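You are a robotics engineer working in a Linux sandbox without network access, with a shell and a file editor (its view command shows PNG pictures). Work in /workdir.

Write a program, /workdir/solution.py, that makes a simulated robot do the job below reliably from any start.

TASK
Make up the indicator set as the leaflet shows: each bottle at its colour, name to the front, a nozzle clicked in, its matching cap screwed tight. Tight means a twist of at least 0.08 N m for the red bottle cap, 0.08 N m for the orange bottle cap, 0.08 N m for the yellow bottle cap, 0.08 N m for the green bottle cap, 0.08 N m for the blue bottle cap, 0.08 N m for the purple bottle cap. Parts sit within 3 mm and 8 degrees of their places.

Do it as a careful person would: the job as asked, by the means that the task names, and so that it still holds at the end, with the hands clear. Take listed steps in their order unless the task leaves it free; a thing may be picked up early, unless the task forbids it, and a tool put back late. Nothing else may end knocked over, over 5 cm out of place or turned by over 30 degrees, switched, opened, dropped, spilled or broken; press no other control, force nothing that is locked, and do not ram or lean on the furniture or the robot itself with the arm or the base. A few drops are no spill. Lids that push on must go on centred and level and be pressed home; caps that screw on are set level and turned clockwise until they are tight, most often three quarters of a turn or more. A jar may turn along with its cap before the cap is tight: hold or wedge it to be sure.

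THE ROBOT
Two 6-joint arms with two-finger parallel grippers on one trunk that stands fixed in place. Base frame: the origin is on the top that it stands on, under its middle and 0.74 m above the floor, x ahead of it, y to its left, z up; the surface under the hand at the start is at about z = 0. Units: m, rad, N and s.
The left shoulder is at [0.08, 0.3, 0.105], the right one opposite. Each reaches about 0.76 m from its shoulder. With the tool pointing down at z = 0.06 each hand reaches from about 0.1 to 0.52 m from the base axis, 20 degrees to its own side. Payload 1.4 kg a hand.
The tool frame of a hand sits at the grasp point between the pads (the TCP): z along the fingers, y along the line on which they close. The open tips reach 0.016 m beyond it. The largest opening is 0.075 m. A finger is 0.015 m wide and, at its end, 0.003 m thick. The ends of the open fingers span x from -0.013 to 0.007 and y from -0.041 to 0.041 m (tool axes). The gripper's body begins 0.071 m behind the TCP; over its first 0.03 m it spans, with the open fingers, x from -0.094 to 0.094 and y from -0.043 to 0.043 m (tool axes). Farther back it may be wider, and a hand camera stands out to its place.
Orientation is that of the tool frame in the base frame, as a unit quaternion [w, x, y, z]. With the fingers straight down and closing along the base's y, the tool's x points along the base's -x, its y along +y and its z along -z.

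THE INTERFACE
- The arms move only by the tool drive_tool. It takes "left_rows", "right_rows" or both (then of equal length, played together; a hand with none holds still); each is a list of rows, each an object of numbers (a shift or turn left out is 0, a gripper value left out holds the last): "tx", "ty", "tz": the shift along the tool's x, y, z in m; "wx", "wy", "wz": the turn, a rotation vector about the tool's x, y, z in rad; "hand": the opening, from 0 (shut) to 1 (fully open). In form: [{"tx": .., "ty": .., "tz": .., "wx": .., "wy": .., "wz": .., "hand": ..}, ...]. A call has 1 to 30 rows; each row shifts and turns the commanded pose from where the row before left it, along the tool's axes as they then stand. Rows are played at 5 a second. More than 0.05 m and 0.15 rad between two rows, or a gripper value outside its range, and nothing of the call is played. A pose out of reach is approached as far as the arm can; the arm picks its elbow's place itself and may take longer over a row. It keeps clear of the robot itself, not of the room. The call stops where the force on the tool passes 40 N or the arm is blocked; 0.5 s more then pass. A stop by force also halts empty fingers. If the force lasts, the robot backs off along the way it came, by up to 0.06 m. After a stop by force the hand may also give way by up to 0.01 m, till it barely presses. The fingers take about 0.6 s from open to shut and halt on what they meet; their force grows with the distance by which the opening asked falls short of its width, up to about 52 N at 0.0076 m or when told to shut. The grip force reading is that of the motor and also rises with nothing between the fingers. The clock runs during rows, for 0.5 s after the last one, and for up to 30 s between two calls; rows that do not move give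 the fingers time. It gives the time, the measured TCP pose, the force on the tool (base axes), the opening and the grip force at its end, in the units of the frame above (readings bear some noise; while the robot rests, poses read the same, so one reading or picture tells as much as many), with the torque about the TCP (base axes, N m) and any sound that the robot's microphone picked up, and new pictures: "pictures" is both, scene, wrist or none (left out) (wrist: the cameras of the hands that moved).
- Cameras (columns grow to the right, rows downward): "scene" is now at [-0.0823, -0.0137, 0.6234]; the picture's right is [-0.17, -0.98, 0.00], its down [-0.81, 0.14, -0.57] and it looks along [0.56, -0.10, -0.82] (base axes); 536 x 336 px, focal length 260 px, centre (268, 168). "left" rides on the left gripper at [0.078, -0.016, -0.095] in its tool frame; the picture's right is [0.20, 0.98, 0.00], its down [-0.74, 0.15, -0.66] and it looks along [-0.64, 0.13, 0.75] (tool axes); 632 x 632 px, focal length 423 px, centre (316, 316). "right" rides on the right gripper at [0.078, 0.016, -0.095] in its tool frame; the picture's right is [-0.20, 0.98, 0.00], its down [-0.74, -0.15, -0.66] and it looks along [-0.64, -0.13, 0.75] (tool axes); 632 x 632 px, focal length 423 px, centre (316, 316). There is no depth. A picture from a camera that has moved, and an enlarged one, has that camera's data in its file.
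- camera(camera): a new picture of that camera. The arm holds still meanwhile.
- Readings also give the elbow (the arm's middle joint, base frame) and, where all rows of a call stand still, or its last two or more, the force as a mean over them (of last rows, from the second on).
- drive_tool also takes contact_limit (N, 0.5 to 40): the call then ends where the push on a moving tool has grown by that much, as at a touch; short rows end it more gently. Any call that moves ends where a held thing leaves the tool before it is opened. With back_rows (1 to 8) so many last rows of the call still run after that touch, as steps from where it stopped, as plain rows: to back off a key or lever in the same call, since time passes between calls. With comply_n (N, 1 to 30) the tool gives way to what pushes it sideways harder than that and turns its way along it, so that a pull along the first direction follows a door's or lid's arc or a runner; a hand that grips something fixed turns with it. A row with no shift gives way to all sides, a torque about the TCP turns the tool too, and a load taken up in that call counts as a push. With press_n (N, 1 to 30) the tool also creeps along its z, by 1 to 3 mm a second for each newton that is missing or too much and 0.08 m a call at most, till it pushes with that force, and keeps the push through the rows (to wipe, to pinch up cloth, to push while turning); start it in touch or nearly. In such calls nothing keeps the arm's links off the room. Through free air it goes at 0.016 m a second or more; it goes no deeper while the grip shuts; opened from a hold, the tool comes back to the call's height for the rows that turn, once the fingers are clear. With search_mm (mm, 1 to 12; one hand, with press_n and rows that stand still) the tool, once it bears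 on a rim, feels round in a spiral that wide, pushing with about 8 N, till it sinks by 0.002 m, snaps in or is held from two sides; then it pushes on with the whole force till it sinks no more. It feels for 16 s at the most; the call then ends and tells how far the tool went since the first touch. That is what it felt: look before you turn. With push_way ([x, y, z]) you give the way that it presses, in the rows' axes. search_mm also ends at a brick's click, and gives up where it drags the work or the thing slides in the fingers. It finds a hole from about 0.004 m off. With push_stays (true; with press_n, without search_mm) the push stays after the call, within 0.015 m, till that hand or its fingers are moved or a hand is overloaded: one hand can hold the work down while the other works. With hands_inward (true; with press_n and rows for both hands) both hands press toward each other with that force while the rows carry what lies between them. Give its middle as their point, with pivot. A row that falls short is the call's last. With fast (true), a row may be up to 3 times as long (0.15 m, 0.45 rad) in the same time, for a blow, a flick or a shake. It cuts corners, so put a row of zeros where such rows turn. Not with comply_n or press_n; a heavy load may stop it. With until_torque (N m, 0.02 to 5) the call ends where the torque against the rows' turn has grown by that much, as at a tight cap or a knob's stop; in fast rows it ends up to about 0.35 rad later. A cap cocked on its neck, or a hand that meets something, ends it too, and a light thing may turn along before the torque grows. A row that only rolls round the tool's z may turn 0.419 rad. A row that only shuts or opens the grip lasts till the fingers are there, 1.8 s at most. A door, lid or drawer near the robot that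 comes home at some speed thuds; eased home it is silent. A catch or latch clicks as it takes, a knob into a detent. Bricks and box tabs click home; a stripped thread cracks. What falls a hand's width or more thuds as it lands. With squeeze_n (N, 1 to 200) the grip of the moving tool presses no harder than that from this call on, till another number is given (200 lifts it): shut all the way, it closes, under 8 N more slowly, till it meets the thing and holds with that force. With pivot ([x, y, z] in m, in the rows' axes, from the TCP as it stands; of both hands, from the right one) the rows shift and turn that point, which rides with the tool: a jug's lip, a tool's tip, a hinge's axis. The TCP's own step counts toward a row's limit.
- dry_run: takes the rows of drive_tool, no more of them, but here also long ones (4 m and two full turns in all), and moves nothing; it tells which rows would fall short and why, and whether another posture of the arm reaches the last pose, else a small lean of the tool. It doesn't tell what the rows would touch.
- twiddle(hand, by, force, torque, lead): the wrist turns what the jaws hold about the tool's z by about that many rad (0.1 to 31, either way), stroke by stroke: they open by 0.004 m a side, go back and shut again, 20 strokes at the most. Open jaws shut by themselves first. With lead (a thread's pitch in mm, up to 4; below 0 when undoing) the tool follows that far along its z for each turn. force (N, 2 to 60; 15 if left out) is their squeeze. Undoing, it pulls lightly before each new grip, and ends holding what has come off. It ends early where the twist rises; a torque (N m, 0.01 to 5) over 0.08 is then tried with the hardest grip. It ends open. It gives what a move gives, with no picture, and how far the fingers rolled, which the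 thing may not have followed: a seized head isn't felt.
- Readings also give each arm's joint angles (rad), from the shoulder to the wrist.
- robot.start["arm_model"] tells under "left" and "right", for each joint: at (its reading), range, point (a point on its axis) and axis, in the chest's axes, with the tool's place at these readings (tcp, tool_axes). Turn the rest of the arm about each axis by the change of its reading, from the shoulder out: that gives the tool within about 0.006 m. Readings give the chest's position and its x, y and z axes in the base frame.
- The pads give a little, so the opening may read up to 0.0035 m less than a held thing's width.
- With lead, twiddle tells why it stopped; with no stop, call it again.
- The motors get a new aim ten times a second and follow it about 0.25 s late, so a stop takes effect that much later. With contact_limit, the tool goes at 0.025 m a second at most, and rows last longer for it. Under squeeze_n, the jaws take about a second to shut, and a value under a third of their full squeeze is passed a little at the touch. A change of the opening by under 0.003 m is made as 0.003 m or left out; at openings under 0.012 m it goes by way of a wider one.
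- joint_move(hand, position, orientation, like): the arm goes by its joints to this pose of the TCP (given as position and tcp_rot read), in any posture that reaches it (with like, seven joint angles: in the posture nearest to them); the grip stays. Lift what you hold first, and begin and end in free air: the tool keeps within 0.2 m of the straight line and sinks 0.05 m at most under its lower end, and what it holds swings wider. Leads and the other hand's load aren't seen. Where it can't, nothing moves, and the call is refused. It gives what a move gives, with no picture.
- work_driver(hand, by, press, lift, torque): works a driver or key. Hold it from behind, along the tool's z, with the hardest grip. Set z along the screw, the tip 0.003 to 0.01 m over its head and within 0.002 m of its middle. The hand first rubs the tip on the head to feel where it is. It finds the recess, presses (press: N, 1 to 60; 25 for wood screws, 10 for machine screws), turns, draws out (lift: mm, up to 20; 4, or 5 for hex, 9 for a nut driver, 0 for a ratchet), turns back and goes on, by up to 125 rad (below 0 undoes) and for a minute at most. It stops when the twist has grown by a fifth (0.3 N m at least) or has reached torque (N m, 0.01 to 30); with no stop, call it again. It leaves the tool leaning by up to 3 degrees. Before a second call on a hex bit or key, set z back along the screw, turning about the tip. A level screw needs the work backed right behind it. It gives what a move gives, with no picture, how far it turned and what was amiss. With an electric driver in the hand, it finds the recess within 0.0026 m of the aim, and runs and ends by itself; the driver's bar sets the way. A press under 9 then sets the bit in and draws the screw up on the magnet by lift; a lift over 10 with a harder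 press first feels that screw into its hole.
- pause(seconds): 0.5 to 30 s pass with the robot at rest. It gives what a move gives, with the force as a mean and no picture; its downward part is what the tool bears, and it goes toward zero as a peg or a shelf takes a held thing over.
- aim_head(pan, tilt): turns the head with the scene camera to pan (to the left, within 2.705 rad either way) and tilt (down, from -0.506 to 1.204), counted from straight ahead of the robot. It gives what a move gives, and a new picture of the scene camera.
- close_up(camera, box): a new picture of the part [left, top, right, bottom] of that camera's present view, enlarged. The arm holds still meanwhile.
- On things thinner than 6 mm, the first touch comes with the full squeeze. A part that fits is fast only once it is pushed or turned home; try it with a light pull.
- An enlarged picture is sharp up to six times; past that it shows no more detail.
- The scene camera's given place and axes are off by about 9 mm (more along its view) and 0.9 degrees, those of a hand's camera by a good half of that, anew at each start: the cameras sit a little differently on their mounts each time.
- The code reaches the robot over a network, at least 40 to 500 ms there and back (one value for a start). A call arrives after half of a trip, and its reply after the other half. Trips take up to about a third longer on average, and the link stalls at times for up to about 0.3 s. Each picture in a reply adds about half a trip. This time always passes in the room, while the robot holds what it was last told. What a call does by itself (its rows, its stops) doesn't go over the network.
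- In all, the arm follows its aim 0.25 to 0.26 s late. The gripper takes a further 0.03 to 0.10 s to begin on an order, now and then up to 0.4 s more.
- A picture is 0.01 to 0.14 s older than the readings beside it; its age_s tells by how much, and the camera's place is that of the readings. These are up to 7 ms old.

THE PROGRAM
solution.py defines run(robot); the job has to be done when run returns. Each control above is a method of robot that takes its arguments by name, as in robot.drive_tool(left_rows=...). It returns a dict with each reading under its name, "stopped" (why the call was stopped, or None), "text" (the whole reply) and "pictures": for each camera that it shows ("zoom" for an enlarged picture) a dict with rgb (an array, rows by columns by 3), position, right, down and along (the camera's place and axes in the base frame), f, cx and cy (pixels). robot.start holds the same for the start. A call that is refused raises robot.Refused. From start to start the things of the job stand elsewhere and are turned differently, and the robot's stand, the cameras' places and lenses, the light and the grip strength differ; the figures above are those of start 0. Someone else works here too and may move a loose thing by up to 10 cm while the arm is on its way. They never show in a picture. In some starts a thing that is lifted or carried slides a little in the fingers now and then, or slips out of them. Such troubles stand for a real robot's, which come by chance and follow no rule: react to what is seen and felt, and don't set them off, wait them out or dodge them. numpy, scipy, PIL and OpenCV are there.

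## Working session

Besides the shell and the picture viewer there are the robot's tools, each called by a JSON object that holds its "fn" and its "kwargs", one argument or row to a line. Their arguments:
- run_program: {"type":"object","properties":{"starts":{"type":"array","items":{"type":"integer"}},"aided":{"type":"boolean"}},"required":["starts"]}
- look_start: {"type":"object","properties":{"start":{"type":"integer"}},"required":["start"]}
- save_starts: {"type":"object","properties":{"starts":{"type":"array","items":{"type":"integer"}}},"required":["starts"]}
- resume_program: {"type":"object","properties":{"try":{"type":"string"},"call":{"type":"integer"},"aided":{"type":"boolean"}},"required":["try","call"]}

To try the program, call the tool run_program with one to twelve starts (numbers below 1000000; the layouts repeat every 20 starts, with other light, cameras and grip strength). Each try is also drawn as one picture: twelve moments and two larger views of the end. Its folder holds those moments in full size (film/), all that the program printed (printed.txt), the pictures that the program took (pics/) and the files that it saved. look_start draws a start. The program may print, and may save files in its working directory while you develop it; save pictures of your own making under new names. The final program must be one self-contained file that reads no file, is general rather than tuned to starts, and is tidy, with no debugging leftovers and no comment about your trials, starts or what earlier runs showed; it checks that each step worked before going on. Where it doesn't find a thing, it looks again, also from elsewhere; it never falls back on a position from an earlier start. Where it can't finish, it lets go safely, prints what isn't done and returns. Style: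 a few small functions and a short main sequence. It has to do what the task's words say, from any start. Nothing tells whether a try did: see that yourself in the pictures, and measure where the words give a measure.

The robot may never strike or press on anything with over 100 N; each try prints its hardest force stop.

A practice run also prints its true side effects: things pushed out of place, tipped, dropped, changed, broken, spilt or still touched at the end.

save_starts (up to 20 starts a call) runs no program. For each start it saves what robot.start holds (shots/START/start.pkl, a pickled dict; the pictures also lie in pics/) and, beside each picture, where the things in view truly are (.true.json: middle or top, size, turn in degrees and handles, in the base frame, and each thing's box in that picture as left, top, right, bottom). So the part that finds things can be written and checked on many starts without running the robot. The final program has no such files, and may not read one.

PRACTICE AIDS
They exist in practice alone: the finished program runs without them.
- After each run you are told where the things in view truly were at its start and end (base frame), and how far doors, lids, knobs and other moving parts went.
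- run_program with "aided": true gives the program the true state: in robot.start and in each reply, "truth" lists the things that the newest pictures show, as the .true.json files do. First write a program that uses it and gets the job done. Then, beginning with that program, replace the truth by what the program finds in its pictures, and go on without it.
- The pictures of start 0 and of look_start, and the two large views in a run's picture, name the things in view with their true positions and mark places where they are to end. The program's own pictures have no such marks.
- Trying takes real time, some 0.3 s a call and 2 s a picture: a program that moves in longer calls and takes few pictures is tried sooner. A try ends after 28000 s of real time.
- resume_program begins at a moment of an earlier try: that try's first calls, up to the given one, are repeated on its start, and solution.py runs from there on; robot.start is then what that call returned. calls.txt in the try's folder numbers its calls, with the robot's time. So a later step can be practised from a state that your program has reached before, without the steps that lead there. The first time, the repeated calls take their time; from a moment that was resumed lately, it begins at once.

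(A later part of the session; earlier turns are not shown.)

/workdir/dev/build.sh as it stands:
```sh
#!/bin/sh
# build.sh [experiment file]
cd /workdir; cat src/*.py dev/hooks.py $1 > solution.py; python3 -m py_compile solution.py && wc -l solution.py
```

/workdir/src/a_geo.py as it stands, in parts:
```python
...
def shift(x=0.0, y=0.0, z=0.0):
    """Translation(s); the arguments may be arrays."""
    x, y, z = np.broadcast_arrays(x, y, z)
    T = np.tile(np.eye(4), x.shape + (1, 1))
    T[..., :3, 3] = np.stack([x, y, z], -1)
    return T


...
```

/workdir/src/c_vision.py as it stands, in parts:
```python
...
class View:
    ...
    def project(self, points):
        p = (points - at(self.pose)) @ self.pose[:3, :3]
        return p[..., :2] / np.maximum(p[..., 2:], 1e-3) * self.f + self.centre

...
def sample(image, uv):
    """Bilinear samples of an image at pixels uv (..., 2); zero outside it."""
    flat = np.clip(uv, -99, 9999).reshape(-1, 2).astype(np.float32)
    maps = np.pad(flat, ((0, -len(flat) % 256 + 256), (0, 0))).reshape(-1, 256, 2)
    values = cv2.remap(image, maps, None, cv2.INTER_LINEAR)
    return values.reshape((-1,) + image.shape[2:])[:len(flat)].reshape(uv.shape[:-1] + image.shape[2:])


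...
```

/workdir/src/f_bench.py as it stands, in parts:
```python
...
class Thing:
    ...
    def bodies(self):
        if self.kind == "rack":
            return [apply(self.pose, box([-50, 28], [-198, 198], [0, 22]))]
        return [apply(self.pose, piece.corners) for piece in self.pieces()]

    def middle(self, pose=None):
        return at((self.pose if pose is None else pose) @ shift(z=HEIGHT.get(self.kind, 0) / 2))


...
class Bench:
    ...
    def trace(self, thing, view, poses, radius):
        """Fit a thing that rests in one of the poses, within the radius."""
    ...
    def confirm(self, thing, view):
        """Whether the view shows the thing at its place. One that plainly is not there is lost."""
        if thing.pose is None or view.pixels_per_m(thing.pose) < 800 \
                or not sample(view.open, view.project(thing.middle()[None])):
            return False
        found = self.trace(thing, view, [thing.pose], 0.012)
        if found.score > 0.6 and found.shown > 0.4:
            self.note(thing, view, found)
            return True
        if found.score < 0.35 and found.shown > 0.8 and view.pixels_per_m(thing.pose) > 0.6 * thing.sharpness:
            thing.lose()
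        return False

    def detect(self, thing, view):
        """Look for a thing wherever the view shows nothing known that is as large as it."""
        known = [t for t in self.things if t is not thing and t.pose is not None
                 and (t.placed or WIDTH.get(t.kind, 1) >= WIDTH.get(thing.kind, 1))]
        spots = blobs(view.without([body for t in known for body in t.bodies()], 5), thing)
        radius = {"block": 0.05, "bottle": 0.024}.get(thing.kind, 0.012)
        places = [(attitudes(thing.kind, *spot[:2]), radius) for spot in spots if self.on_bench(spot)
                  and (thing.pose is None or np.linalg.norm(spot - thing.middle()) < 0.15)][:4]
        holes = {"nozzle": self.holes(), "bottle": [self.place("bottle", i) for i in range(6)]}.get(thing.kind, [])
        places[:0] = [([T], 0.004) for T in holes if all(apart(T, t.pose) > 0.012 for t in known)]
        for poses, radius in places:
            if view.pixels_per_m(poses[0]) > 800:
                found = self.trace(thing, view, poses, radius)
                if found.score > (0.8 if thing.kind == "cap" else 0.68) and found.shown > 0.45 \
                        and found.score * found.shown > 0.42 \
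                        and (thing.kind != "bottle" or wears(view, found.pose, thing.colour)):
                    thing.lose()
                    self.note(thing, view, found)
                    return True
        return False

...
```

```bash
cd /workdir && python3 - <<'E'
import re
p='src/f_bench.py'; s=open(p).read()
s=s.replace("""                or not sample(view.open, view.project(thing.middle()[None])):
""","""                or not sample(view.open, view.project(np.vstack(thing.bodies() + [thing.middle()]))).any():
""")
s=s.replace("""                found = self.trace(thing, view, poses, radius)
                if found.score""","""                found = self.trace(thing, view, poses, radius)
                if thing is self.block:  # its long edges leave it free to slide
                    found = self.trace(thing, view, found.pose @ shift(y=np.arange(-0.12, 0.121, 0.008)), 0.005)
                if found.score""")
open(p,'w').write(s)
E
sh dev/build.sh
```

```text
1664 solution.py
```

{"fn": "run_program", "kwargs": {
  "starts": [25,21]
}}

```text
start 25: the program ran to its end; ended at 701 s after 335 calls; force stops 0; side effects: none; picture: runs/018_start25/film.png
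truly, at the start (base frame, m): red dropper bottle middle [0.453, 0.331, 0.038], turned -72.0 degrees; orange dropper bottle middle [0.194, 0.173, 0.038], turned -63.0 degrees; yellow dropper bottle middle [0.303, 0.449, 0.038], turned -76.0 degrees; green dropper bottle middle [0.216, 0.347, 0.038], turned -49.0 degrees; blue dropper bottle middle [0.376, 0.157, 0.038], turned -85.0 degrees; purple dropper bottle middle [0.418, 0.236, 0.038], turned -66.0 degrees; dropper nozzle middle [0.415, 0.096, 0.024], turned -89.0 degrees; red bottle cap middle [0.27, -0.391, 0.02], turned -61.0 degrees; dropper nozzle middle [0.416, 0.051, 0.024], turned -89.0 degrees; orange bottle cap middle [0.496, -0.278, 0.013], turned -120.0 degrees; yellow bottle cap middle [0.205, -0.29, 0.02], turned -110.0 degrees; green bottle cap middle [0.4, -0.37, 0.02], turned -82.0 degrees; dropper nozzle middle [0.418, -0.084, 0.024], turned -89.0 degrees; blue bottle cap middle [0.252, -0.332, 0.02], turned -69.0 degrees; dropper nozzle middle [0.41, -0.168, 0.007], turned -123.0 degrees; purple bottle cap middle [0.353, -0.251, 0.013], turned 97.0 degrees
truly, at the end (base frame, m): red dropper bottle middle [0.28, 0.133, 0.043], turned -90.0 degrees; orange dropper bottle middle [0.28, 0.075, 0.043], turned -90.0 degrees; yellow dropper bottle middle [0.28, 0.017, 0.043], turned -90.0 degrees; green dropper bottle middle [0.28, -0.041, 0.043], turned -90.0 degrees; blue dropper bottle middle [0.28, -0.099, 0.043], turned -91.0 degrees; purple dropper bottle middle [0.28, -0.157, 0.043], turned -90.0 degrees; dropper nozzle middle [0.28, 0.133, 0.088], turned -88.0 degrees; red bottle cap middle [0.27, -0.391, 0.02], turned -61.0 degrees; dropper nozzle middle [0.28, 0.075, 0.088],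 turned -103.0 degrees; orange bottle cap middle [0.496, -0.278, 0.013], turned -120.0 degrees; dropper nozzle middle [0.28, -0.099, 0.089], turned 13.0 degrees; yellow bottle cap middle [0.205, -0.29, 0.02], turned -110.0 degrees; dropper nozzle middle [0.28, -0.041, 0.088], turned -75.0 degrees; green bottle cap middle [0.4, -0.37, 0.02], turned -82.0 degrees; dropper nozzle middle [0.28, 0.017, 0.089], turned -59.0 degrees; blue bottle cap middle [0.252, -0.332, 0.02], turned -69.0 degrees
Trouble at red: the fingers have met something on their way to the red bottle.
Trouble at purple: the nozzle does not go into its place.
Trouble at purple: the nozzle is not where it was.
, goal))
                                                ~~^^^
  File "solution.py", line 64, in at
    return T[..., :3, 3]
           ~^^^^^^^^^^^^
TypeError: 'NoneType' object is not subscriptable

calls 335 clock 700.6 real 787 cpu 59

start 21: the program ran to its end; ended at 1312 s after 738 calls; force stops 0; side effects: none; picture: runs/018_start21/film.png
truly, at the start (base frame, m): red dropper bottle middle [0.52, 0.228, 0.038], turned -146.0 degrees; orange dropper bottle middle [0.287, 0.195, 0.038], turned -122.0 degrees; yellow dropper bottle middle [0.375, 0.367, 0.038], turned 67.0 degrees; green dropper bottle middle [0.276, 0.354, 0.038], turned -95.0 degrees; blue dropper bottle middle [0.376, 0.237, 0.038], turned -60.0 degrees; purple dropper bottle middle [0.294, 0.301, 0.038], turned -91.0 degrees; orange bottle cap middle [0.452, -0.351, 0.02], turned -98.0 degrees; yellow bottle cap middle [0.23, -0.255, 0.02], turned -106.0 degrees; green bottle cap middle [0.369, -0.459, 0.02], turned -65.0 degrees; blue bottle cap middle [0.316, -0.365, 0.02], turned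 -59.0 degrees; dropper nozzle middle [0.416, -0.227, 0.008], turned -43.0 degrees; purple bottle cap middle [0.276, -0.3, 0.02], turned -73.0 degrees; leaflet middle [0.569, -0.035, 0.133], turned -94.0 degrees; nozzle block middle [0.402, -0.004, 0.008], turned -87.0 degrees
truly, at the end (base frame, m): red dropper bottle middle [0.28, 0.083, 0.043], turned -88.0 degrees; orange dropper bottle middle [0.28, 0.025, 0.043], turned -88.0 degrees; yellow dropper bottle middle [0.28, -0.033, 0.043], turned -88.0 degrees; green dropper bottle middle [0.28, -0.091, 0.043], turned -90.0 degrees; blue dropper bottle middle [0.28, -0.149, 0.043], turned -88.0 degrees; purple dropper bottle middle [0.28, -0.207, 0.043], turned -90.0 degrees; red bottle cap middle [0.28, 0.083, 0.089], turned -26.0 degrees; orange bottle cap middle [0.28, 0.025, 0.089], turned -148.0 degrees; yellow bottle cap middle [0.28, -0.033, 0.089], turned -107.0 degrees; green bottle cap middle [0.28, -0.091, 0.089], turned -51.0 degrees; blue bottle cap middle [0.28, -0.149, 0.089], turned -28.0 degrees; dropper nozzle middle [0.16, -0.249, 0.007], turned 32.0 degrees; purple bottle cap middle [0.276, -0.3, 0.02], turned -73.0 degrees; nozzle block middle [0.4, -0.008, 0.008], turned -87.0 degrees; leaflet middle [0.569, -0.035, 0.133], turned -94.0 degrees
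Trouble at red: the fingers have met something on their way to the red bottle.
Trouble at purple: the nozzle has slipped out of the fingers.
Trouble at purple: the fingers have met something on their way to the nozzle.
Trouble at purple: the fingers have met something on their way to the nozzle.
Trouble at purple: the fingers have met something on their way to the nozzle.
Trouble at purple: the fingers have met something on their way to the nozzle.
Trouble at orange: the orange cap has slipped out of the fingers.
Trouble at purple: the fingers have met something on their way to the nozzle.
Trouble at purple: the fingers have met something on their way to the nozzle.
Trouble at purple: the fingers have met something on their way to the nozzle.
Trouble at purple: the fingers have met something on their way to the nozzle.
Trouble at purple: the fingers have met something on their way to the nozzle.
Not done: purple nozzle, purple cap.
calls 738 clock 1312.3 real 1337 cpu 90
```

```bash
cd /workdir && sed -n '/SNAP get_ready/,/SNAP rack_bottle1/p' runs/018_start25/log.txt | cut -c1-260 | head -70
```

```text
[  43   86.7   104]  SNAP get_ready
[  43   86.7   104]  rack_bottle 0
[  43   86.7   104]   set_in red bottle
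[  44   89.6   106]     travel left 1 [ 0. -6. 92. 83.  0.  0.] [3.3 -0.5 -0.8 | 0.3 -0.0 -0.2] cpu 0.0
[  45   89.6   107]     observe cpu 0.8 yellow bottle 0.1; blue bottle 0.0; purple bottle 0.0 LOST []
[  46   89.6   110]     observe cpu 1.1 orange bottle 0.0; yellow bottle 0.1; green bottle 0.1 LOST []
[  47   89.6   112]     observe cpu 1.1 block 0.4; blue bottle 0.0; nozzle 0.0; nozzle 0.1; nozzle 0.0; nozzle 0.2; nozzle 0.2; nozzle 0.2 LOST []
[  48   89.6   115]     observe cpu 1.0 orange bottle 0.0; purple cap 0.0 LOST []
[  49   89.6   119]     observe cpu 1.5 red cap 0.0; orange cap 0.0; green cap 0.0; purple cap 0.1; nozzle 0.1 LOST []
[  50   89.6   122]     observe cpu 1.4 red cap 0.1; yellow cap 0.0; blue cap 0.0; purple cap 0.1 LOST []
[  51  101.4   124]     travel left 1 [  0.  -3. 104.  79.  -2.  14.] [-1.1 -1.7 1.5 | -0.7 -0.0 0.2] cpu 0.0
[  52  102.5   128]     observe cpu 1.4 yellow bottle 1.9; green bottle 2.3; purple bottle 3.9; red bottle NEW (437.7,333.8,0.0 h16 l0.0) LOST []
[  52  102.5   128]    plan red bottle (437.7,333.8,0.0 h16 l0.0) [1. 0. 0. 0.] left cost 0.97 (432.9,332.4,48.2 h-164 l170.0) spot None cpu 0.0
[  52  102.5   128]    pick red bottle
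[  53  106.0   130]     travel left 1 [  4.  26.  75.  69.  -4. -13.] [-3.4 -0.6 -2.8 | 0.4 0.5 -1.0] cpu 0.0
[  54  107.1   134]     observe cpu 1.7 red bottle 1.1 LOST []
[  55  110.1   136]     settle 1 [-0.3 0.6 -2.1 | 0.4 0.3 -2.4] -> [-0.1 -0.5 -2.1 | 0.1 0.2 -0.2]
[  56  113.3   139]     call drive_tool left {'contact_limit': 8} tool (432.9,332.0,54.6 h-162 l170.0) w48.1 F [-0.1, 0.0, -0.7] g 0.0 stop:  {}
[  56  113.3   139]     FAIL pick the fingers have met something on their way to the red bottle
[  56  113.3   139]    FAIL set_in the fingers have met something on their way to the red bottle
[  56  113.3   139]   FAIL rack_bottle the fingers have met something on their way to the red bottle
[  56  113.3   139]  recover
[  57  115.8   141]  rack_bottle 1
[  57  115.8   141]   set_in orange bottle
[  57  115.8   141]    plan orange bottle (182.2,173.1,0.0 h28 l0.0) [2.5 0.  0.  0. ] left cost 0.32 (178.6,171.2,49.0 h-152 l180.0) spot None cpu 0.0
[  57  115.8   141]    pick orange bottle
[  58  118.6   143]     travel left 1 [-33. -15. 122.  74.  -2. -62.] [3.3 -1.1 1.9 | -0.0 -0.3 0.1] cpu 0.0
[  59  119.7   145]     calib left 8 jump [0.7 0.0 0.2 | 0.0 -0.1 0.0] resid [0.1 -0.1 0.1 | 0.0 -0.1 -0.0] sd [0.64 0.57 0.94 0.29 0.31 0.21]
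[  59  119.7   146]     observe cpu 1.1 orange bottle 0.4; green bottle 2.3 LOST []
[  60  122.3   148]     settle 1 [3.7 -0.0 2.0 | 0.2 -0.2 0.7] -> [-0.5 0.4 0.4 | -0.2 0.3 0.2]
[  61  125.6   151]     call drive_tool left {'contact_limit': 8} tool (177.6,171.3,49.4 h-152 l179.9) w48.1 F [-0.2, 0.4, 0.8] g 0.0 stop:  {}
[  61  125.6   151]     settle 0 [-0.8 0.5 0.4 | 0.0 -0.1 0.1] -> [-0.8 0.5 0.4 | 0.0 -0.1 0.1]
[  62  127.5   152]     call drive_tool left {'squeeze_n': 25} tool (177.0,171.5,49.0 h-153 l180.0) w31.5 F [0.4, 0.7, -0.6] g 22.9 stop:  {}
[  63  129.6   155]    bring
[  65  132.6   159]     travel left 2 [-42.  16.  89.  75.  -2. -43.] [0.6 0.3 2.7 | -0.3 -0.3 -0.2] cpu 0.0
[  66  133.6   162]     calib left 9 jump [0.4 -0.1 0.3 | 0.1 -0.1 0.1] resid [0.3 -0.1 0.2 | 0.1 -0.1 0.1] sd [0.47 0.41 0.29 0.22 0.29 0.08]
[  66  133.6   162]     hold [-0.1  0.  -0.9  0.1  0.6 -0.1] foot [-0.4 -0.0 0.9 | -0.1 0.6 0.1] score 0.88 shown 0.52
[  66  133.6   162]    lower
[  66  133.6   162]     settle 0 [1.0 1.2 0.0 | -0.1 0.4 0.1] -> [1.0 1.2 0.0 | -0.1 0.4 0.1]
[  67  136.8   167]     call drive_tool left {'contact_limit': 5} tool (264.2,75.9,78.1 h-180 l179.6) w31.5 F [0.2, 0.3, -0.3] g 23.1 stop:  {}
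[  69  139.1   170]     settle 2 [0.4 0.8 3.1 | -0.2 0.2 -0.3] -> [0.5 0.1 -0.5 | 0.1 0.0 -0.1]
[  70  141.3   173]     call drive_tool left {'contact_limit': 5} tool (263.4,74.5,63.7 h-180 l179.2) w31.5 F [0.1, 0.7, -0.9] g 22.5 stop: stopped in row 7 (left hand): the force on the tool changed by as much as w {}
[  71  159.6   196]    call drive_tool left {'search_mm': 4, 'press_n': 8} tool (263.1,73.4,53.0 h180 l178.7) w31.5 F [-0.7, 1.6, 7.5] g 22.1 stop:  {'the left tool went since the first touch': [-0.0003, -0.0002, 0.0001]}
[  71  159.6   196]    release
[  74  164.0   201]    calib left 10 jump [-0.0 -0.2 -0.1 | 0.0 -0.1 -0.0] resid [0.2 -0.2 0.1 | 0.1 -0.2 0.1] sd [0.36 0.3  0.24 0.19 0.28 0.07]
[  74  164.0   201]    rise orange bottle 0.6 [0.1 -0.1 0.6 | 0.0 0.4 -0.5] score 0.87 shown 1.00
[  74  164.0   201]  SNAP rack_bottle1
```

View /workdir/runs/018_start21/film.png

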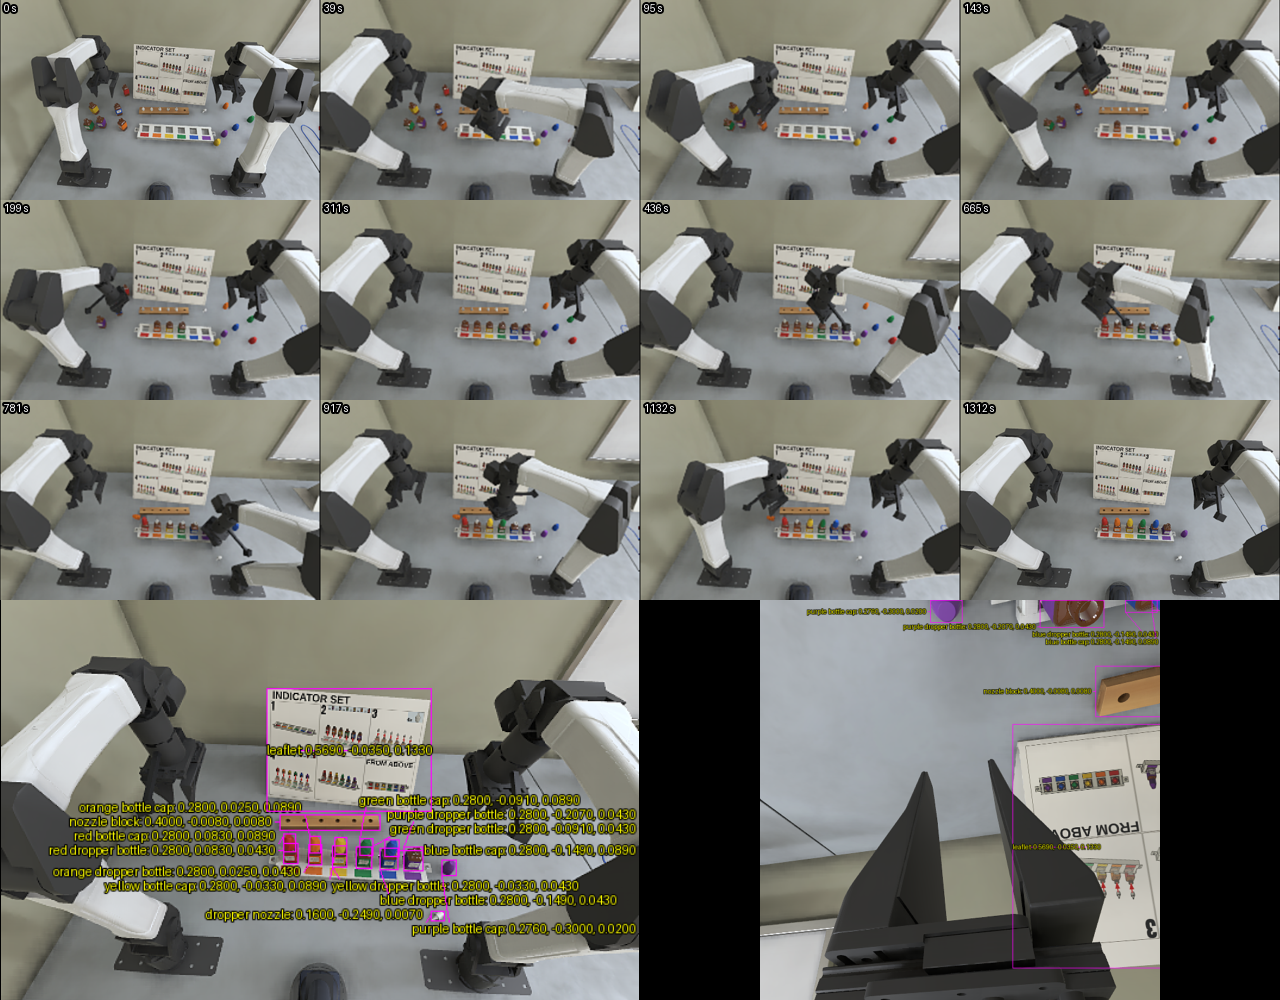

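```bash
cd /workdir && sed -n '/SNAP rack_bottle0/,$p' runs/018_start25/log.txt | grep -v -E "calib|travel|settle|observe" | cut -c1-250 | sed -e 's/stopped in row/row/; s/the force on the tool changed by as much as w/TOUCH/; s/drive_tool //' | head -150
```

```text
[ 185  373.4   464]  SNAP rack_bottle0
[ 185  373.4   464]  check_set
[ 187  377.3   468]   rise red bottle 2.0 [-0.0 0.1 2.0 | -0.1 -0.2 0.6] score 0.98 shown 1.00
[ 187  377.3   468]   rise orange bottle 0.8 [0.1 0.0 0.8 | 0.1 0.2 -0.2] score 0.96 shown 1.00
[ 187  377.3   468]   rise yellow bottle 1.9 [0.0 0.0 1.9 | -0.3 0.1 0.3] score 0.96 shown 1.00
[ 187  377.3   468]   rise green bottle 2.0 [0.0 0.0 2.0 | -0.4 -0.0 -0.1] score 0.91 shown 1.00
[ 187  377.3   468]   rise blue bottle 1.1 [0.2 -0.0 1.1 | -0.4 0.5 -0.3] score 0.96 shown 1.00
[ 187  377.3   468]   rise purple bottle 2.1 [0.0 0.0 2.1 | -0.6 0.2 -0.5] score 0.95 shown 1.00
[ 187  377.3   468]  fit_nozzle 0
[ 187  377.3   469]   set_in nozzle
[ 187  377.3   469]    plan nozzle (404.7,94.3,8.0 h1 l0.0) [0. 0. 0. 0.] left cost 1.71 (402.7,95.4,33.6 h151 l170.0) spot None cpu 0.1
[ 187  377.3   469]    pick nozzle
[ 190  387.0   476]     call left {'contact_limit': 8} tool (402.6,96.8,37.4 h150 l169.4) w30.4 F [-0.5, 0.8, 0.3] g 0.1 stop:  {}
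[ 192  389.8   479]     call left {'squeeze_n': 35} tool (400.9,98.7,32.3 h150 l169.9) w13.7 F [0.3, -0.5, 0.9] g 33.8 stop:  {}
[ 193  391.9   482]    bring
[ 195  394.8   486]     hold [-0.4 -0.1 -0.1 -0.  -0.9  0. ] foot [0.6 -0.4 0.2 | -0.4 -0.8 0.0] score 0.95 shown 0.50
[ 195  394.8   486]    lower
[ 197  399.3   491]     call left {'contact_limit': 5} tool (264.7,135.1,111.8 h150 l170.9) w13.7 F [-0.5, -0.1, -0.6] g 34.5 stop:  {}
[ 204  408.0   500]     call left {'contact_limit': 5} tool (265.8,134.9,105.4 h150 l170.4) w13.7 F [0.5, 0.4, 1.2] g 34.6 stop: row 6 (left hand): TOUCH {}
[ 205  413.9   507]    call left {'search_mm': 4, 'press_n': 25} tool (265.2,135.3,98.8 h150 l168.4) w13.7 F [0.9, -1.0, 2.7] g 33.7 stop: row 2 (left hand): it sank and bears again, or is held from two  {'the left tool went sin
[ 205  413.9   507]    release
[ 208  417.9   510]    rise nozzle 2.7 [-0.3 0.1 2.7 | -0.5 -0.5 -0.1] score 0.90 shown 1.00
[ 208  417.9   510]  SNAP fit_nozzle0
[ 208  417.9   510]  fit_nozzle 1
[ 208  417.9   510]   set_in nozzle
[ 208  417.9   510]    plan nozzle (404.0,53.2,8.0 h-0 l0.0) [0. 0. 0. 0.] left cost 1.88 (402.1,54.3,33.6 h150 l170.0) spot None cpu 0.0
[ 208  417.9   510]    pick nozzle
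[ 212  426.7   517]     call left {'contact_limit': 8} tool (401.6,53.4,35.6 h149 l169.9) w29.5 F [0.0, -0.2, 0.4] g 0.1 stop:  {}
[ 214  429.5   519]     call left {'squeeze_n': 35} tool (401.1,53.0,32.9 h149 l169.9) w13.7 F [-0.1, -0.3, 0.0] g 30.7 stop:  {}
[ 215  431.5   522]    bring
[ 217  434.6   527]     hold [ 0.2 -0.1  0.3  0.  -1.5 -0. ] foot [0.3 -0.5 -0.3 | -1.0 -1.1 -0.0] score 0.90 shown 0.53
[ 217  434.6   527]    lower
[ 219  439.2   532]     call left {'contact_limit': 5} tool (268.0,75.9,113.4 h135 l171.6) w13.7 F [-0.4, 0.7, -0.5] g 31.0 stop:  {}
[ 221  442.3   535]     call left {'contact_limit': 5} tool (268.0,76.3,106.4 h135 l171.2) w13.7 F [0.7, -0.3, 0.4] g 31.4 stop: row 5 (left hand): TOUCH {}
[ 222  448.8   544]    call left {'search_mm': 4, 'press_n': 25} tool (267.3,76.9,99.0 h135 l168.2) w13.7 F [1.1, -0.2, 0.9] g 30.7 stop: row 2 (left hand): it sank and bears again, or is held from two  {'the left tool went sinc
[ 222  448.8   544]    release
[ 225  452.8   549]    rise nozzle 2.5 [-0.3 0.1 2.5 | -0.1 -0.3 -0.0] score 0.79 shown 1.00
[ 225  452.8   549]  SNAP fit_nozzle1
[ 225  452.8   549]  fit_nozzle 2
[ 225  452.8   549]   set_in nozzle
[ 225  452.8   550]    plan nozzle (409.3,-84.1,8.0 h2 l0.0) [0. 0. 0. 0.] right cost 2.06 (407.1,-84.8,33.6 h-163 l170.0) spot None cpu 0.1
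[ 225  452.8   550]    pick nozzle
[ 230  464.7   561]     call right {'contact_limit': 8} tool (408.1,-81.8,36.9 h-165 l169.6) w32.2 F [-0.2, -1.3, 0.8] g 0.1 stop:  {}
[ 237  473.1   571]     call right {'squeeze_n': 35} tool (406.5,-82.4,34.0 h-165 l170.4) w13.7 F [-0.6, -0.5, 0.5] g 32.8 stop:  {}
[ 238  475.0   574]    bring
[ 241  479.1   580]     hold [-0.2 -0.1 -0.3  0.  -0.8 -0. ] foot [0.4 0.3 0.3 | 0.6 -0.6 0.0] score 0.91 shown 0.56
[ 241  479.1   580]    lower
[ 242  482.6   584]     call right {'contact_limit': 5} tool (265.2,17.1,116.5 h-134 l170.6) w13.7 F [-0.6, -0.7, -0.5] g 32.4 stop:  {}
[ 246  487.9   590]     call right {'contact_limit': 5} tool (268.3,16.2,105.8 h-135 l170.3) w13.7 F [0.5, -0.2, -0.2] g 32.0 stop: row 6 (right hand): the force on the tool changed by as much as  {}
[ 247  495.0   597]    call right {'search_mm': 4, 'press_n': 25} tool (268.2,15.4,99.4 h-135 l168.7) w13.7 F [0.1, 0.3, 2.2] g 31.9 stop: row 2 (right hand): it sank and bears again, or is held from two {'the right tool went si
[ 247  495.0   597]    release
[ 250  499.0   601]    rise nozzle 1.3 [0.2 -0.1 1.3 | 0.2 0.8 -0.0] score 0.97 shown 1.00
[ 250  499.0   601]  SNAP fit_nozzle2
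[ 250  499.0   601]  fit_nozzle 3
[ 250  499.0   601]   set_in nozzle
[ 250  499.0   601]    plan nozzle (407.1,-37.6,8.0 h2 l0.0) [0. 0. 0. 0.] right cost 1.93 (405.2,-38.8,33.6 h-148 l170.0) spot None cpu 0.1
[ 250  499.0   601]    pick nozzle
[ 253  506.5   606]     call right {'contact_limit': 8} tool (405.3,-37.7,35.5 h-148 l170.3) w29.5 F [-0.1, 0.2, 0.7] g 0.1 stop:  {}
[ 257  511.6   610]     call right {'squeeze_n': 35} tool (401.9,-39.9,33.6 h-149 l170.0) w13.7 F [2.1, 1.6, 1.5] g 33.6 stop:  {}
[ 258  513.6   612]    bring
[ 260  516.6   616]     hold [-0.4  0.  -0.4  0.  -0.9 -0. ] foot [0.5 0.5 0.5 | 0.7 -0.7 0.0] score 0.91 shown 0.57
[ 260  516.6   616]    lower
[ 262  521.2   620]     call right {'contact_limit': 5} tool (266.7,-43.9,111.6 h-135 l171.2) w13.7 F [0.2, 0.8, 0.1] g 33.7 stop:  {}
[ 263  523.0   621]     call right {'contact_limit': 5} tool (267.1,-43.8,106.2 h-135 l170.3) w13.7 F [-1.4, -1.8, -0.2] g 33.7 stop: row 5 (right hand): the force on the tool changed by as much as  {}
[ 264  529.8   629]    call right {'search_mm': 4, 'press_n': 25} tool (267.0,-44.4,99.2 h-135 l168.6) w13.7 F [-1.1, -0.2, 2.1] g 33.7 stop: row 2 (right hand): it sank and bears again, or is held from two {'the right tool went
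[ 264  529.8   629]    release
[ 267  533.9   632]    rise nozzle 1.3 [0.1 -0.0 1.3 | -0.4 0.5 -0.0] score 0.93 shown 1.00
[ 267  533.9   632]  SNAP fit_nozzle3
[ 267  533.9   632]  fit_nozzle 4
[ 267  533.9   632]   set_in nozzle
[ 267  533.9   632]    plan nozzle (404.0,7.8,8.0 h2 l0.0) [0. 0. 0. 0.] right cost 2.07 (404.0,7.8,33.8 h107 l180.0) spot None cpu 0.0
[ 267  533.9   632]    pick nozzle
[ 270  543.5   639]     call right {'contact_limit': 8} tool (403.7,6.4,32.8 h107 l179.9) w29.7 F [0.4, 0.6, 2.7] g 0.0 stop:  {}
[ 271  545.2   641]     call right {'squeeze_n': 35} tool (403.4,6.1,32.7 h108 l179.8) w13.7 F [-0.4, -1.5, 0.6] g 34.5 stop:  {}
[ 272  547.2   643]    bring
[ 275  552.7   649]     hold [ 0.3 -0.   0.1  0.1 -0.4  0. ] foot [-0.1 -0.1 -0.2 | 0.1 -0.4 -0.0] score 0.85 shown 0.54
[ 275  552.7   649]    lower
[ 276  556.0   652]     call right {'contact_limit': 5} tool (269.1,-99.1,114.6 h-149 l179.9) w13.7 F [0.2, 0.0, 0.6] g 34.4 stop:  {}
[ 280  561.5   657]     call right {'contact_limit': 5} tool (271.7,-98.1,104.9 h-150 l179.6) w13.7 F [0.3, -0.3, 0.1] g 34.0 stop: row 6 (right hand): the force on the tool changed by as much as  {}
[ 281  568.5   667]    call right {'search_mm': 4, 'press_n': 25} tool (270.6,-99.1,98.6 h-150 l179.0) w13.7 F [0.7, 0.1, 1.5] g 34.4 stop: row 2 (right hand): it sank and bears again, or is held from two {'the right tool went s
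[ 281  568.5   667]    release
[ 284  572.4   671]    rise nozzle 0.5 [-0.1 -0.2 0.5 | 0.2 1.0 -0.0] score 0.96 shown 1.00
[ 284  572.4   671]  SNAP fit_nozzle4
[ 284  572.4   671]  fit_nozzle 5
[ 284  572.4   671]   set_in nozzle
[ 284  572.4   672]    plan nozzle (412.8,-175.6,7.5 h148 l90.0) [0. 0. 0. 0.] left cost inf (405.7,-171.1,19.7 h-32 l160.0) spot None cpu 0.2
[ 284  572.4   672]    draw_clear nozzle
[ 287  580.6   678]     call right {'contact_limit': 8} tool (401.8,-166.0,24.6 h-105 l179.6) w39.8 F [0.1, 1.0, 0.0] g 0.0 stop:  {}
[ 290  584.5   681]     call right {'squeeze_n': 35} tool (402.0,-168.3,21.1 h-105 l179.8) w29.9 F [0.1, -0.3, -0.4] g 32.8 stop:  {}
[ 291  587.1   683]     call right {'contact_limit': 8} tool (402.4,-205.1,20.9 h-105 l179.6) w29.9 F [0.8, 0.7, 0.4] g 32.5 stop:  {}
[ 291  587.1   683]     release
[ 295  592.8   689]    plan nozzle (413.5,-214.2,7.5 h146 l90.0) [0. 0. 0. 0.] right cost 4.55 (400.0,-205.2,20.1 h146 l165.0) spot None cpu 0.4
[ 295  592.8   689]    pick nozzle
[ 299  603.6   697]     call right {'contact_limit': 8} tool (401.5,-202.1,22.4 h147 l164.7) w29.9 F [-1.3, -0.4, 0.4] g 0.0 stop:  {}
[ 301  606.3   699]     call right {'squeeze_n': 35} tool (399.4,-202.5,18.3 h147 l165.0) w13.7 F [-0.4, 0.3, 0.4] g 31.1 stop:  {}
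[ 302  608.4   701]    bring
[ 305  617.2   710]     hold [-0.6  0.2  0.1  0.1  1.4  0.2] foot [0.3 -0.3 -0.4 | -0.5 -1.4 0.0] score 0.94 shown 0.50
[ 305  617.2   710]    lower
[ 307  621.3   714]     call right {'contact_limit': 5} tool (260.8,-150.8,107.4 h-30 l106.7) w13.7 F [0.2, 0.3, 0.1] g 31.2 stop:  {}
[ 312  627.7   720]     call right {'contact_limit': 5} tool (262.1,-149.8,101.3 h-29 l105.6) w13.7 F [-0.6, -0.3, -0.4] g 31.4 stop: row 5 (right hand): the force on the tool changed by as much as  {}
[ 313  636.8   730]    call right {'search_mm': 4, 'press_n': 25} tool (265.9,-146.3,102.1 h-28 l101.3) w13.7 F [-0.3, 0.2, -0.4] g 31.5 stop: row 2 (right hand): the arm was blocked (forearm on something ou {'the right tool wen
[ 314  639.2   732]    bring
[ 316  641.4   734]     hold [-0.1  0.   0.   0.   0.2  0.1] foot [0.1 -0.0 -0.1 | 0.0 -0.2 0.0] score 0.94 shown 0.50
[ 316  641.4   734]    lower
[ 317  644.4   737]     call right {'contact_limit': 5} tool (261.8,-151.3,107.9 h-30 l106.8) w13.7 F [-0.1, -0.2, 0.3] g 31.2 stop:  {'stops so far': 1}
[ 320  648.5   740]     call right {'contact_limit': 5} tool (262.4,-149.7,102.1 h-29 l104.5) w13.7 F [0.5, 0.2, 0.8] g 31.4 stop: row 6 (right hand): the force on the tool changed by as much as  {'stops so far': 1}
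[ 321  658.4   750]    call right {'search_mm': 4, 'press_n': 25} tool (260.7,-145.9,102.8 h-30 l101.6) w13.7 F [0.4, -0.2, 0.7] g 31.4 stop: row 2 (right hand): the arm was blocked (forearm on something ou {'the right tool went
[ 322  660.5   751]    bring
[ 324  662.6   754]     hold [-0.  -0.   0.   0.   0.1  0.1] foot [0.1 -0.0 -0.0 | 0.0 -0.2 0.0] score 0.94 shown 0.50
[ 324  662.6   754]    lower
[ 325  665.7   756]     call right {'contact_limit': 5} tool (261.3,-150.7,108.2 h-30 l106.9) w13.7 F [-0.3, 0.8, 0.2] g 31.2 stop:  {'hardest press of base, trunk or arm so far': '45 N', 'stops so far': 2}
[ 327  668.7   758]     call right {'contact_limit': 5} tool (262.8,-150.3,103.0 h-29 l105.2) w13.7 F [0.2, 0.3, -0.6] g 31.2 stop: row 6 (right hand): the force on the tool changed by as much as  {'hardest press of base, trunk 
[ 328  686.8   775]    call right {'search_mm': 4, 'press_n': 25} tool (260.5,-150.5,98.6 h-27 l102.1) w13.7 F [1.3, -0.5, 8.2] g 31.3 stop:  {'the right tool went since the first touch': [-0.0022, 0.0013, -0.0008], 'the right forearm lean
[ 329  689.3   777]    FAIL set_in the nozzle does not go into its place
[ 329  689.3   777]   FAIL fit_nozzle the nozzle does not go into its place
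[ 329  689.3   777]  recover
[ 330  690.3   778]   put_down
[ 330  690.3   778]    bring
[ 330  690.3   778]     FAIL bring the nozzle cannot be taken to its place as it is held
[ 330  690.3   778]    FAIL put_down the nozzle cannot be taken to its place as it is held
[ 330  690.3   778]   put_down
[ 330  690.3   778]    bring
[ 330  690.3   778]     FAIL bring the nozzle cannot be taken to its place as it is held
[ 330  690.3   778]    FAIL put_down the nozzle cannot be taken to its place as it is held
[ 330  690.3   778]   put_down
[ 330  690.3   778]    bring
[ 330  690.3   778]     FAIL bring the nozzle cannot be taken to its place as it is held
[ 330  690.3   778]    FAIL put_down the nozzle cannot be taken to its place as it is held
[ 330  690.3   778]  check_set
[ 333  696.6   783]   rise nozzle 2.5 [-0.1 -0.1 2.5 | 0.1 -0.6 0.0] score 0.97 shown 1.00
[ 333  696.6   783]   rise nozzle 2.3 [-0.2 -0.1 2.3 | 0.5 -0.5 -0.0] score 1.00 shown 1.00
[ 333  696.6   783]   rise nozzle 2.8 [-0.1 0.1 2.8 | 0.1 -0.5 0.0] score 0.97 shown 1.00
[ 333  696.6   783]   rise nozzle 2.4 [-0.2 0.3 2.4 | -0.8 -0.6 0.0] score 0.97 shown 1.00
[ 333  696.6   783]   rise nozzle 1.5 [-0.1 -0.1 1.5 | 0.4 0.0 0.0] score 0.93 shown 1.00
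[ 333  696.6   784]   rise purple bottle 1.8 [-0.1 -0.1 1.8 | -0.3 -0.1 -0.3] score 0.97 shown 1.00
[ 333  696.6   784]  fit_nozzle 5
[ 333  696.6   784]   set_in nozzle
[ 333  696.6   784]    plan nozzle (303.3,-303.2,185.2 h176 l82.2) [0. 0. 0. 0.] right cost 2.42 (280.4,-301.5,194.9 h177 l127.8) spot None cpu 0.1
[ 333  696.6   784]    pick nozzle
[ 335  700.6   787]     FAIL pick the nozzle is not where it was
[ 335  700.6   787]    FAIL set_in the nozzle is not where it was
[ 335  700.6   787]   FAIL fit_nozzle the nozzle is not where it was
[ 335  700.6   787]  recover
[ 335  700.6   787]  Traceback (most recent call last):
  File "solution.py", line 1544, in work_through
    step(bench, i)
    ~~~~^^^^^^^^^^
  File "solution.py", line 1611, in w
    try: r = f(*a, **k)
             ~^^^^^^^^^
```

```bash
cd /workdir && grep -E "^\[ (313|321|328) " runs/018_start25/log.txt | cut -c1-700; python3 - <<'E'
import pickle
st,rs=pickle.load(open('/workdir/runs/018_start25/replies.pkl','rb'))
for n,c,a,r in rs:
    if n in (313,328): print(r['text']); print()
E
ls runs/018_start25/film; cat runs/018_start25/printed.txt | head
```

```text
[ 313  636.8   730]    call drive_tool right {'search_mm': 4, 'press_n': 25} tool (265.9,-146.3,102.1 h-28 l101.3) w13.7 F [-0.3, 0.2, -0.4] g 31.5 stop: stopped in row 2 (right hand): the arm was blocked (forearm on something ou {'the right tool went since the first touch': [0.0033, 0.0029, 0.0011], 'the right forearm leant on something, up to 21 N': '', 'stops so far': 1}
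[ 321  658.4   750]    call drive_tool right {'search_mm': 4, 'press_n': 25} tool (260.7,-145.9,102.8 h-30 l101.6) w13.7 F [0.4, -0.2, 0.7] g 31.4 stop: stopped in row 2 (right hand): the arm was blocked (forearm on something ou {'the right tool went since the first touch': [-0.0022, 0.0032, 0.0028], 'the right forearm leant on something, up to 45 N': '', 'hardest press of base, trunk or arm so far': '45 N', 'stops so far': 2}
[ 328  686.8   775]    call drive_tool right {'search_mm': 4, 'press_n': 25} tool (260.5,-150.5,98.6 h-27 l102.1) w13.7 F [1.3, -0.5, 8.2] g 31.3 stop:  {'the right tool went since the first touch': [-0.0022, 0.0013, -0.0008], 'the right forearm leant on something, up to 10 N': '', 'hardest press of base, trunk or arm so far': '45 N', 'stops so far': 2}
clock: 636.8
left_position: [0.2962, 0.2998, 0.2014]
left_tcp_rot: [0.095, -0.002, 0.995, 0.003]
left_ft_force: [0.7, -0.9, 0.6]
left_mean force: [-0.09, -0.09, -0.01]
left_ft_torque: [-0.03, 0.0, -0.01]
left_gripper_width: 0.0295
left_grip_force: 0.0
left_joint angles: [0.005, -0.099, 0.0, 1.597, 1.454, 1.578, 0.007]
left_elbow: [0.054, 0.2998, 0.368]
right_position: [0.2706, -0.1471, 0.096]
right_tcp_rot: [0.217, 0.769, -0.126, 0.588]
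right_ft_force: [-0.3, 0.2, -0.4]
right_mean force: [-0.47, -0.78, 7.05]
right_ft_torque: [-0.01, 0.01, 0.01]
right_gripper_width: 0.0137
right_grip_force: 31.5
right_joint angles: [1.328, 0.489, 0.0, 2.251, 1.29, 2.794, -0.845]
right_elbow: [0.0948, -0.1601, 0.3382]
right joints allow a turn about the tool's z of: [3.142, -1.222]
the right tool went since the first touch: [0.0033, 0.0029, 0.0011]
the right forearm leant on something, up to 21 N
chest position: [-0.0, 0.0001, 0.1051]
chest axes: [[1.0, 0.0, 0.0], [0.0, 1.0, 0.0], [0.0, 0.0, 1.0]]
head pan, tilt: [0.044, 0.974]
stops so far: 1
stopped in row 2 (right hand): the arm was blocked (forearm on something outside); the commanded pose is now the measured one

clock: 686.8
left_position: [0.2963, 0.2998, 0.2014]
left_tcp_rot: [0.095, -0.002, 0.995, 0.003]
left_ft_force: [0.0, 0.3, 0.0]
left_mean force: [-0.06, -0.03, -0.08]
left_ft_torque: [0.0, -0.01, 0.01]
left_gripper_width: 0.0295
left_grip_force: 0.1
left_joint angles: [0.005, -0.099, 0.0, 1.595, 1.454, 1.578, 0.007]
left_elbow: [0.054, 0.2998, 0.368]
right_position: [0.2644, -0.1501, 0.0926]
right_tcp_rot: [0.188, 0.77, -0.148, 0.592]
right_ft_force: [1.3, -0.5, 8.2]
right_mean force: [-0.42, -0.26, 8.24]
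right_ft_torque: [-0.08, -0.06, 0.03]
right_gripper_width: 0.0137
right_grip_force: 31.3
right_joint angles: [1.351, 0.473, 0.0, 2.279, 1.248, 2.784, -0.798]
right_elbow: [0.0911, -0.1628, 0.3401]
right joints allow a turn about the tool's z of: [2.967, -1.222]
the right tool went since the first touch: [-0.0022, 0.0013, -0.0008]
the right forearm leant on something, up to 10 N
chest position: [-0.0, 0.0001, 0.1051]
chest axes: [[1.0, 0.0, 0.0001], [0.0, 1.0, 0.0], [-0.0001, 0.0, 1.0]]
head pan, tilt: [0.044, 0.974]
hardest press of base, trunk or arm so far: 45 N
stops so far: 2

00_0s.png
01_24s.png
02_64s.png
03_87s.png
04_113s.png
05_160s.png
06_223s.png
07_278s.png
08_345s.png
09_429s.png
10_599s.png
11_701s.png
Trouble at red: the fingers have met something on their way to the red bottle.
Trouble at purple: the nozzle does not go into its place.
Trouble at purple: the nozzle is not where it was.
, goal))
                                                ~~^^^
  File "solution.py", line 64, in at
    return T[..., :3, 3]
           ~^^^^^^^^^^^^
TypeError: 'NoneType' object is not subscriptable
```

View /workdir/runs/018_start25/film.png

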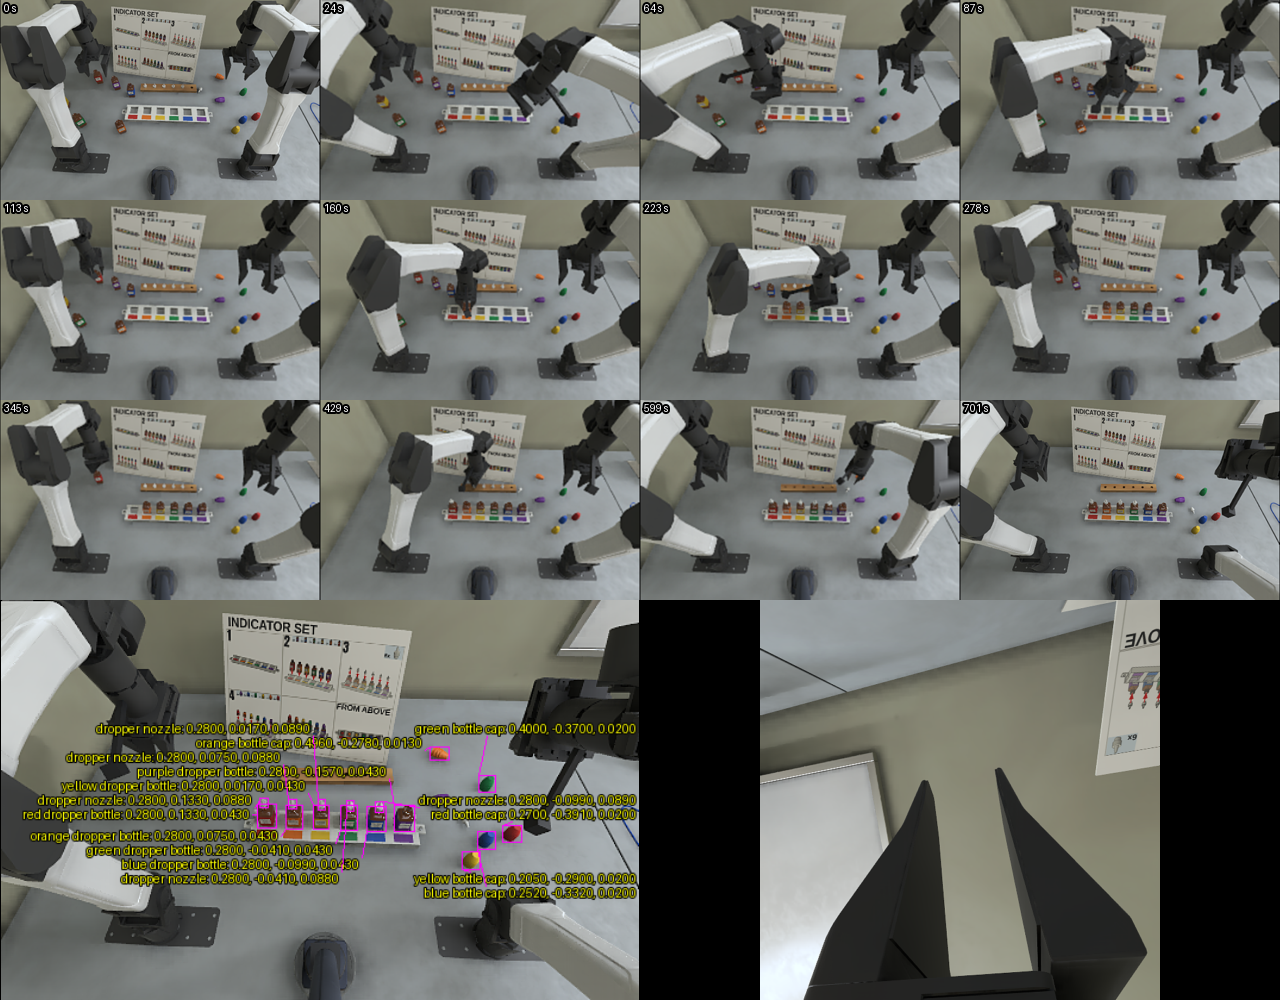

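```bash
cd /workdir && cat > dev/lg.sh <<'E'
#!/bin/sh
# lg.sh run from to [keep]
f=$(ls -d /workdir/runs/$1* | head -1)/log.txt
awk -v a=$2 -v b=$3 '{n=substr($0,2,4)+0} /^\[/{p=(n>=a&&n<=b)} p' $f | grep -v -E "${4:-calib|travel|settle|observe| lower$| bring$| release$}" | sed -E 's/^\[ *([0-9]+) +([0-9.]+) +[0-9]+\] +/\1 /; s/stopped in row/row/; s/\((left|right) hand\): //; s/the force on the tool changed.*\{/TOUCH {/; s/drive_tool //; s/call //; s/the (left|right) tool went since the first touch/went/; s/, .stops so far.: [0-9]+//; s/stop:  \{\}//; s/contact_limit/cl/' | cut -c1-${W:-220}
E
chmod +x dev/lg.sh; grep -n -E "SNAP|FAIL (fit_n|screw|rack_b)" runs/018_start21/log.txt | cut -c1-120
```

```text
39:[  41   71.8    93]  SNAP get_ready
54:[  50   88.0   112]   FAIL rack_bottle the fingers have met something on their way to the red bottle
78:[  67  115.5   148]  SNAP rack_bottle1
105:[  91  157.1   199]  SNAP rack_bottle2
128:[ 113  189.5   241]  SNAP rack_bottle3
151:[ 129  216.3   280]  SNAP rack_bottle4
195:[ 162  272.4   356]  SNAP rack_bottle5
224:[ 186  308.6   404]  SNAP rack_bottle0
256:[ 207  341.8   450]  SNAP fit_nozzle0
280:[ 226  372.5   486]  SNAP fit_nozzle1
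305:[ 247  416.3   536]  SNAP fit_nozzle2
329:[ 268  447.8   575]  SNAP fit_nozzle3
363:[ 297  506.6   637]  SNAP fit_nozzle4
378:[ 308  522.7   650]   FAIL fit_nozzle the nozzle has slipped out of the fingers
435:[ 346  579.3   711]   FAIL fit_nozzle the fingers have met something on their way to the nozzle
456:[ 352  591.4   720]   FAIL fit_nozzle the fingers have met something on their way to the nozzle
477:[ 357  603.0   729]   FAIL fit_nozzle the fingers have met something on their way to the nozzle
498:[ 363  615.3   737]   FAIL fit_nozzle the fingers have met something on their way to the nozzle
556:[ 423  744.9   843]  SNAP screw_cap0
572:[ 436  764.6   856]   FAIL screw_cap the orange cap has slipped out of the fingers
638:[ 500  881.5   963]  SNAP screw_cap2
694:[ 564  999.7  1067]  SNAP screw_cap3
749:[ 629 1114.0  1172]  SNAP screw_cap4
823:[ 706 1249.7  1291]  SNAP screw_cap1
843:[ 711 1259.9  1300]   FAIL fit_nozzle the fingers have met something on their way to the nozzle
864:[ 717 1272.0  1309]   FAIL fit_nozzle the fingers have met something on their way to the nozzle
885:[ 723 1283.9  1317]   FAIL fit_nozzle the fingers have met something on their way to the nozzle
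906:[ 729 1296.1  1325]   FAIL fit_nozzle the fingers have met something on their way to the nozzle
926:[ 735 1307.5  1333]   FAIL fit_nozzle the fingers have met something on their way to the nozzle
```

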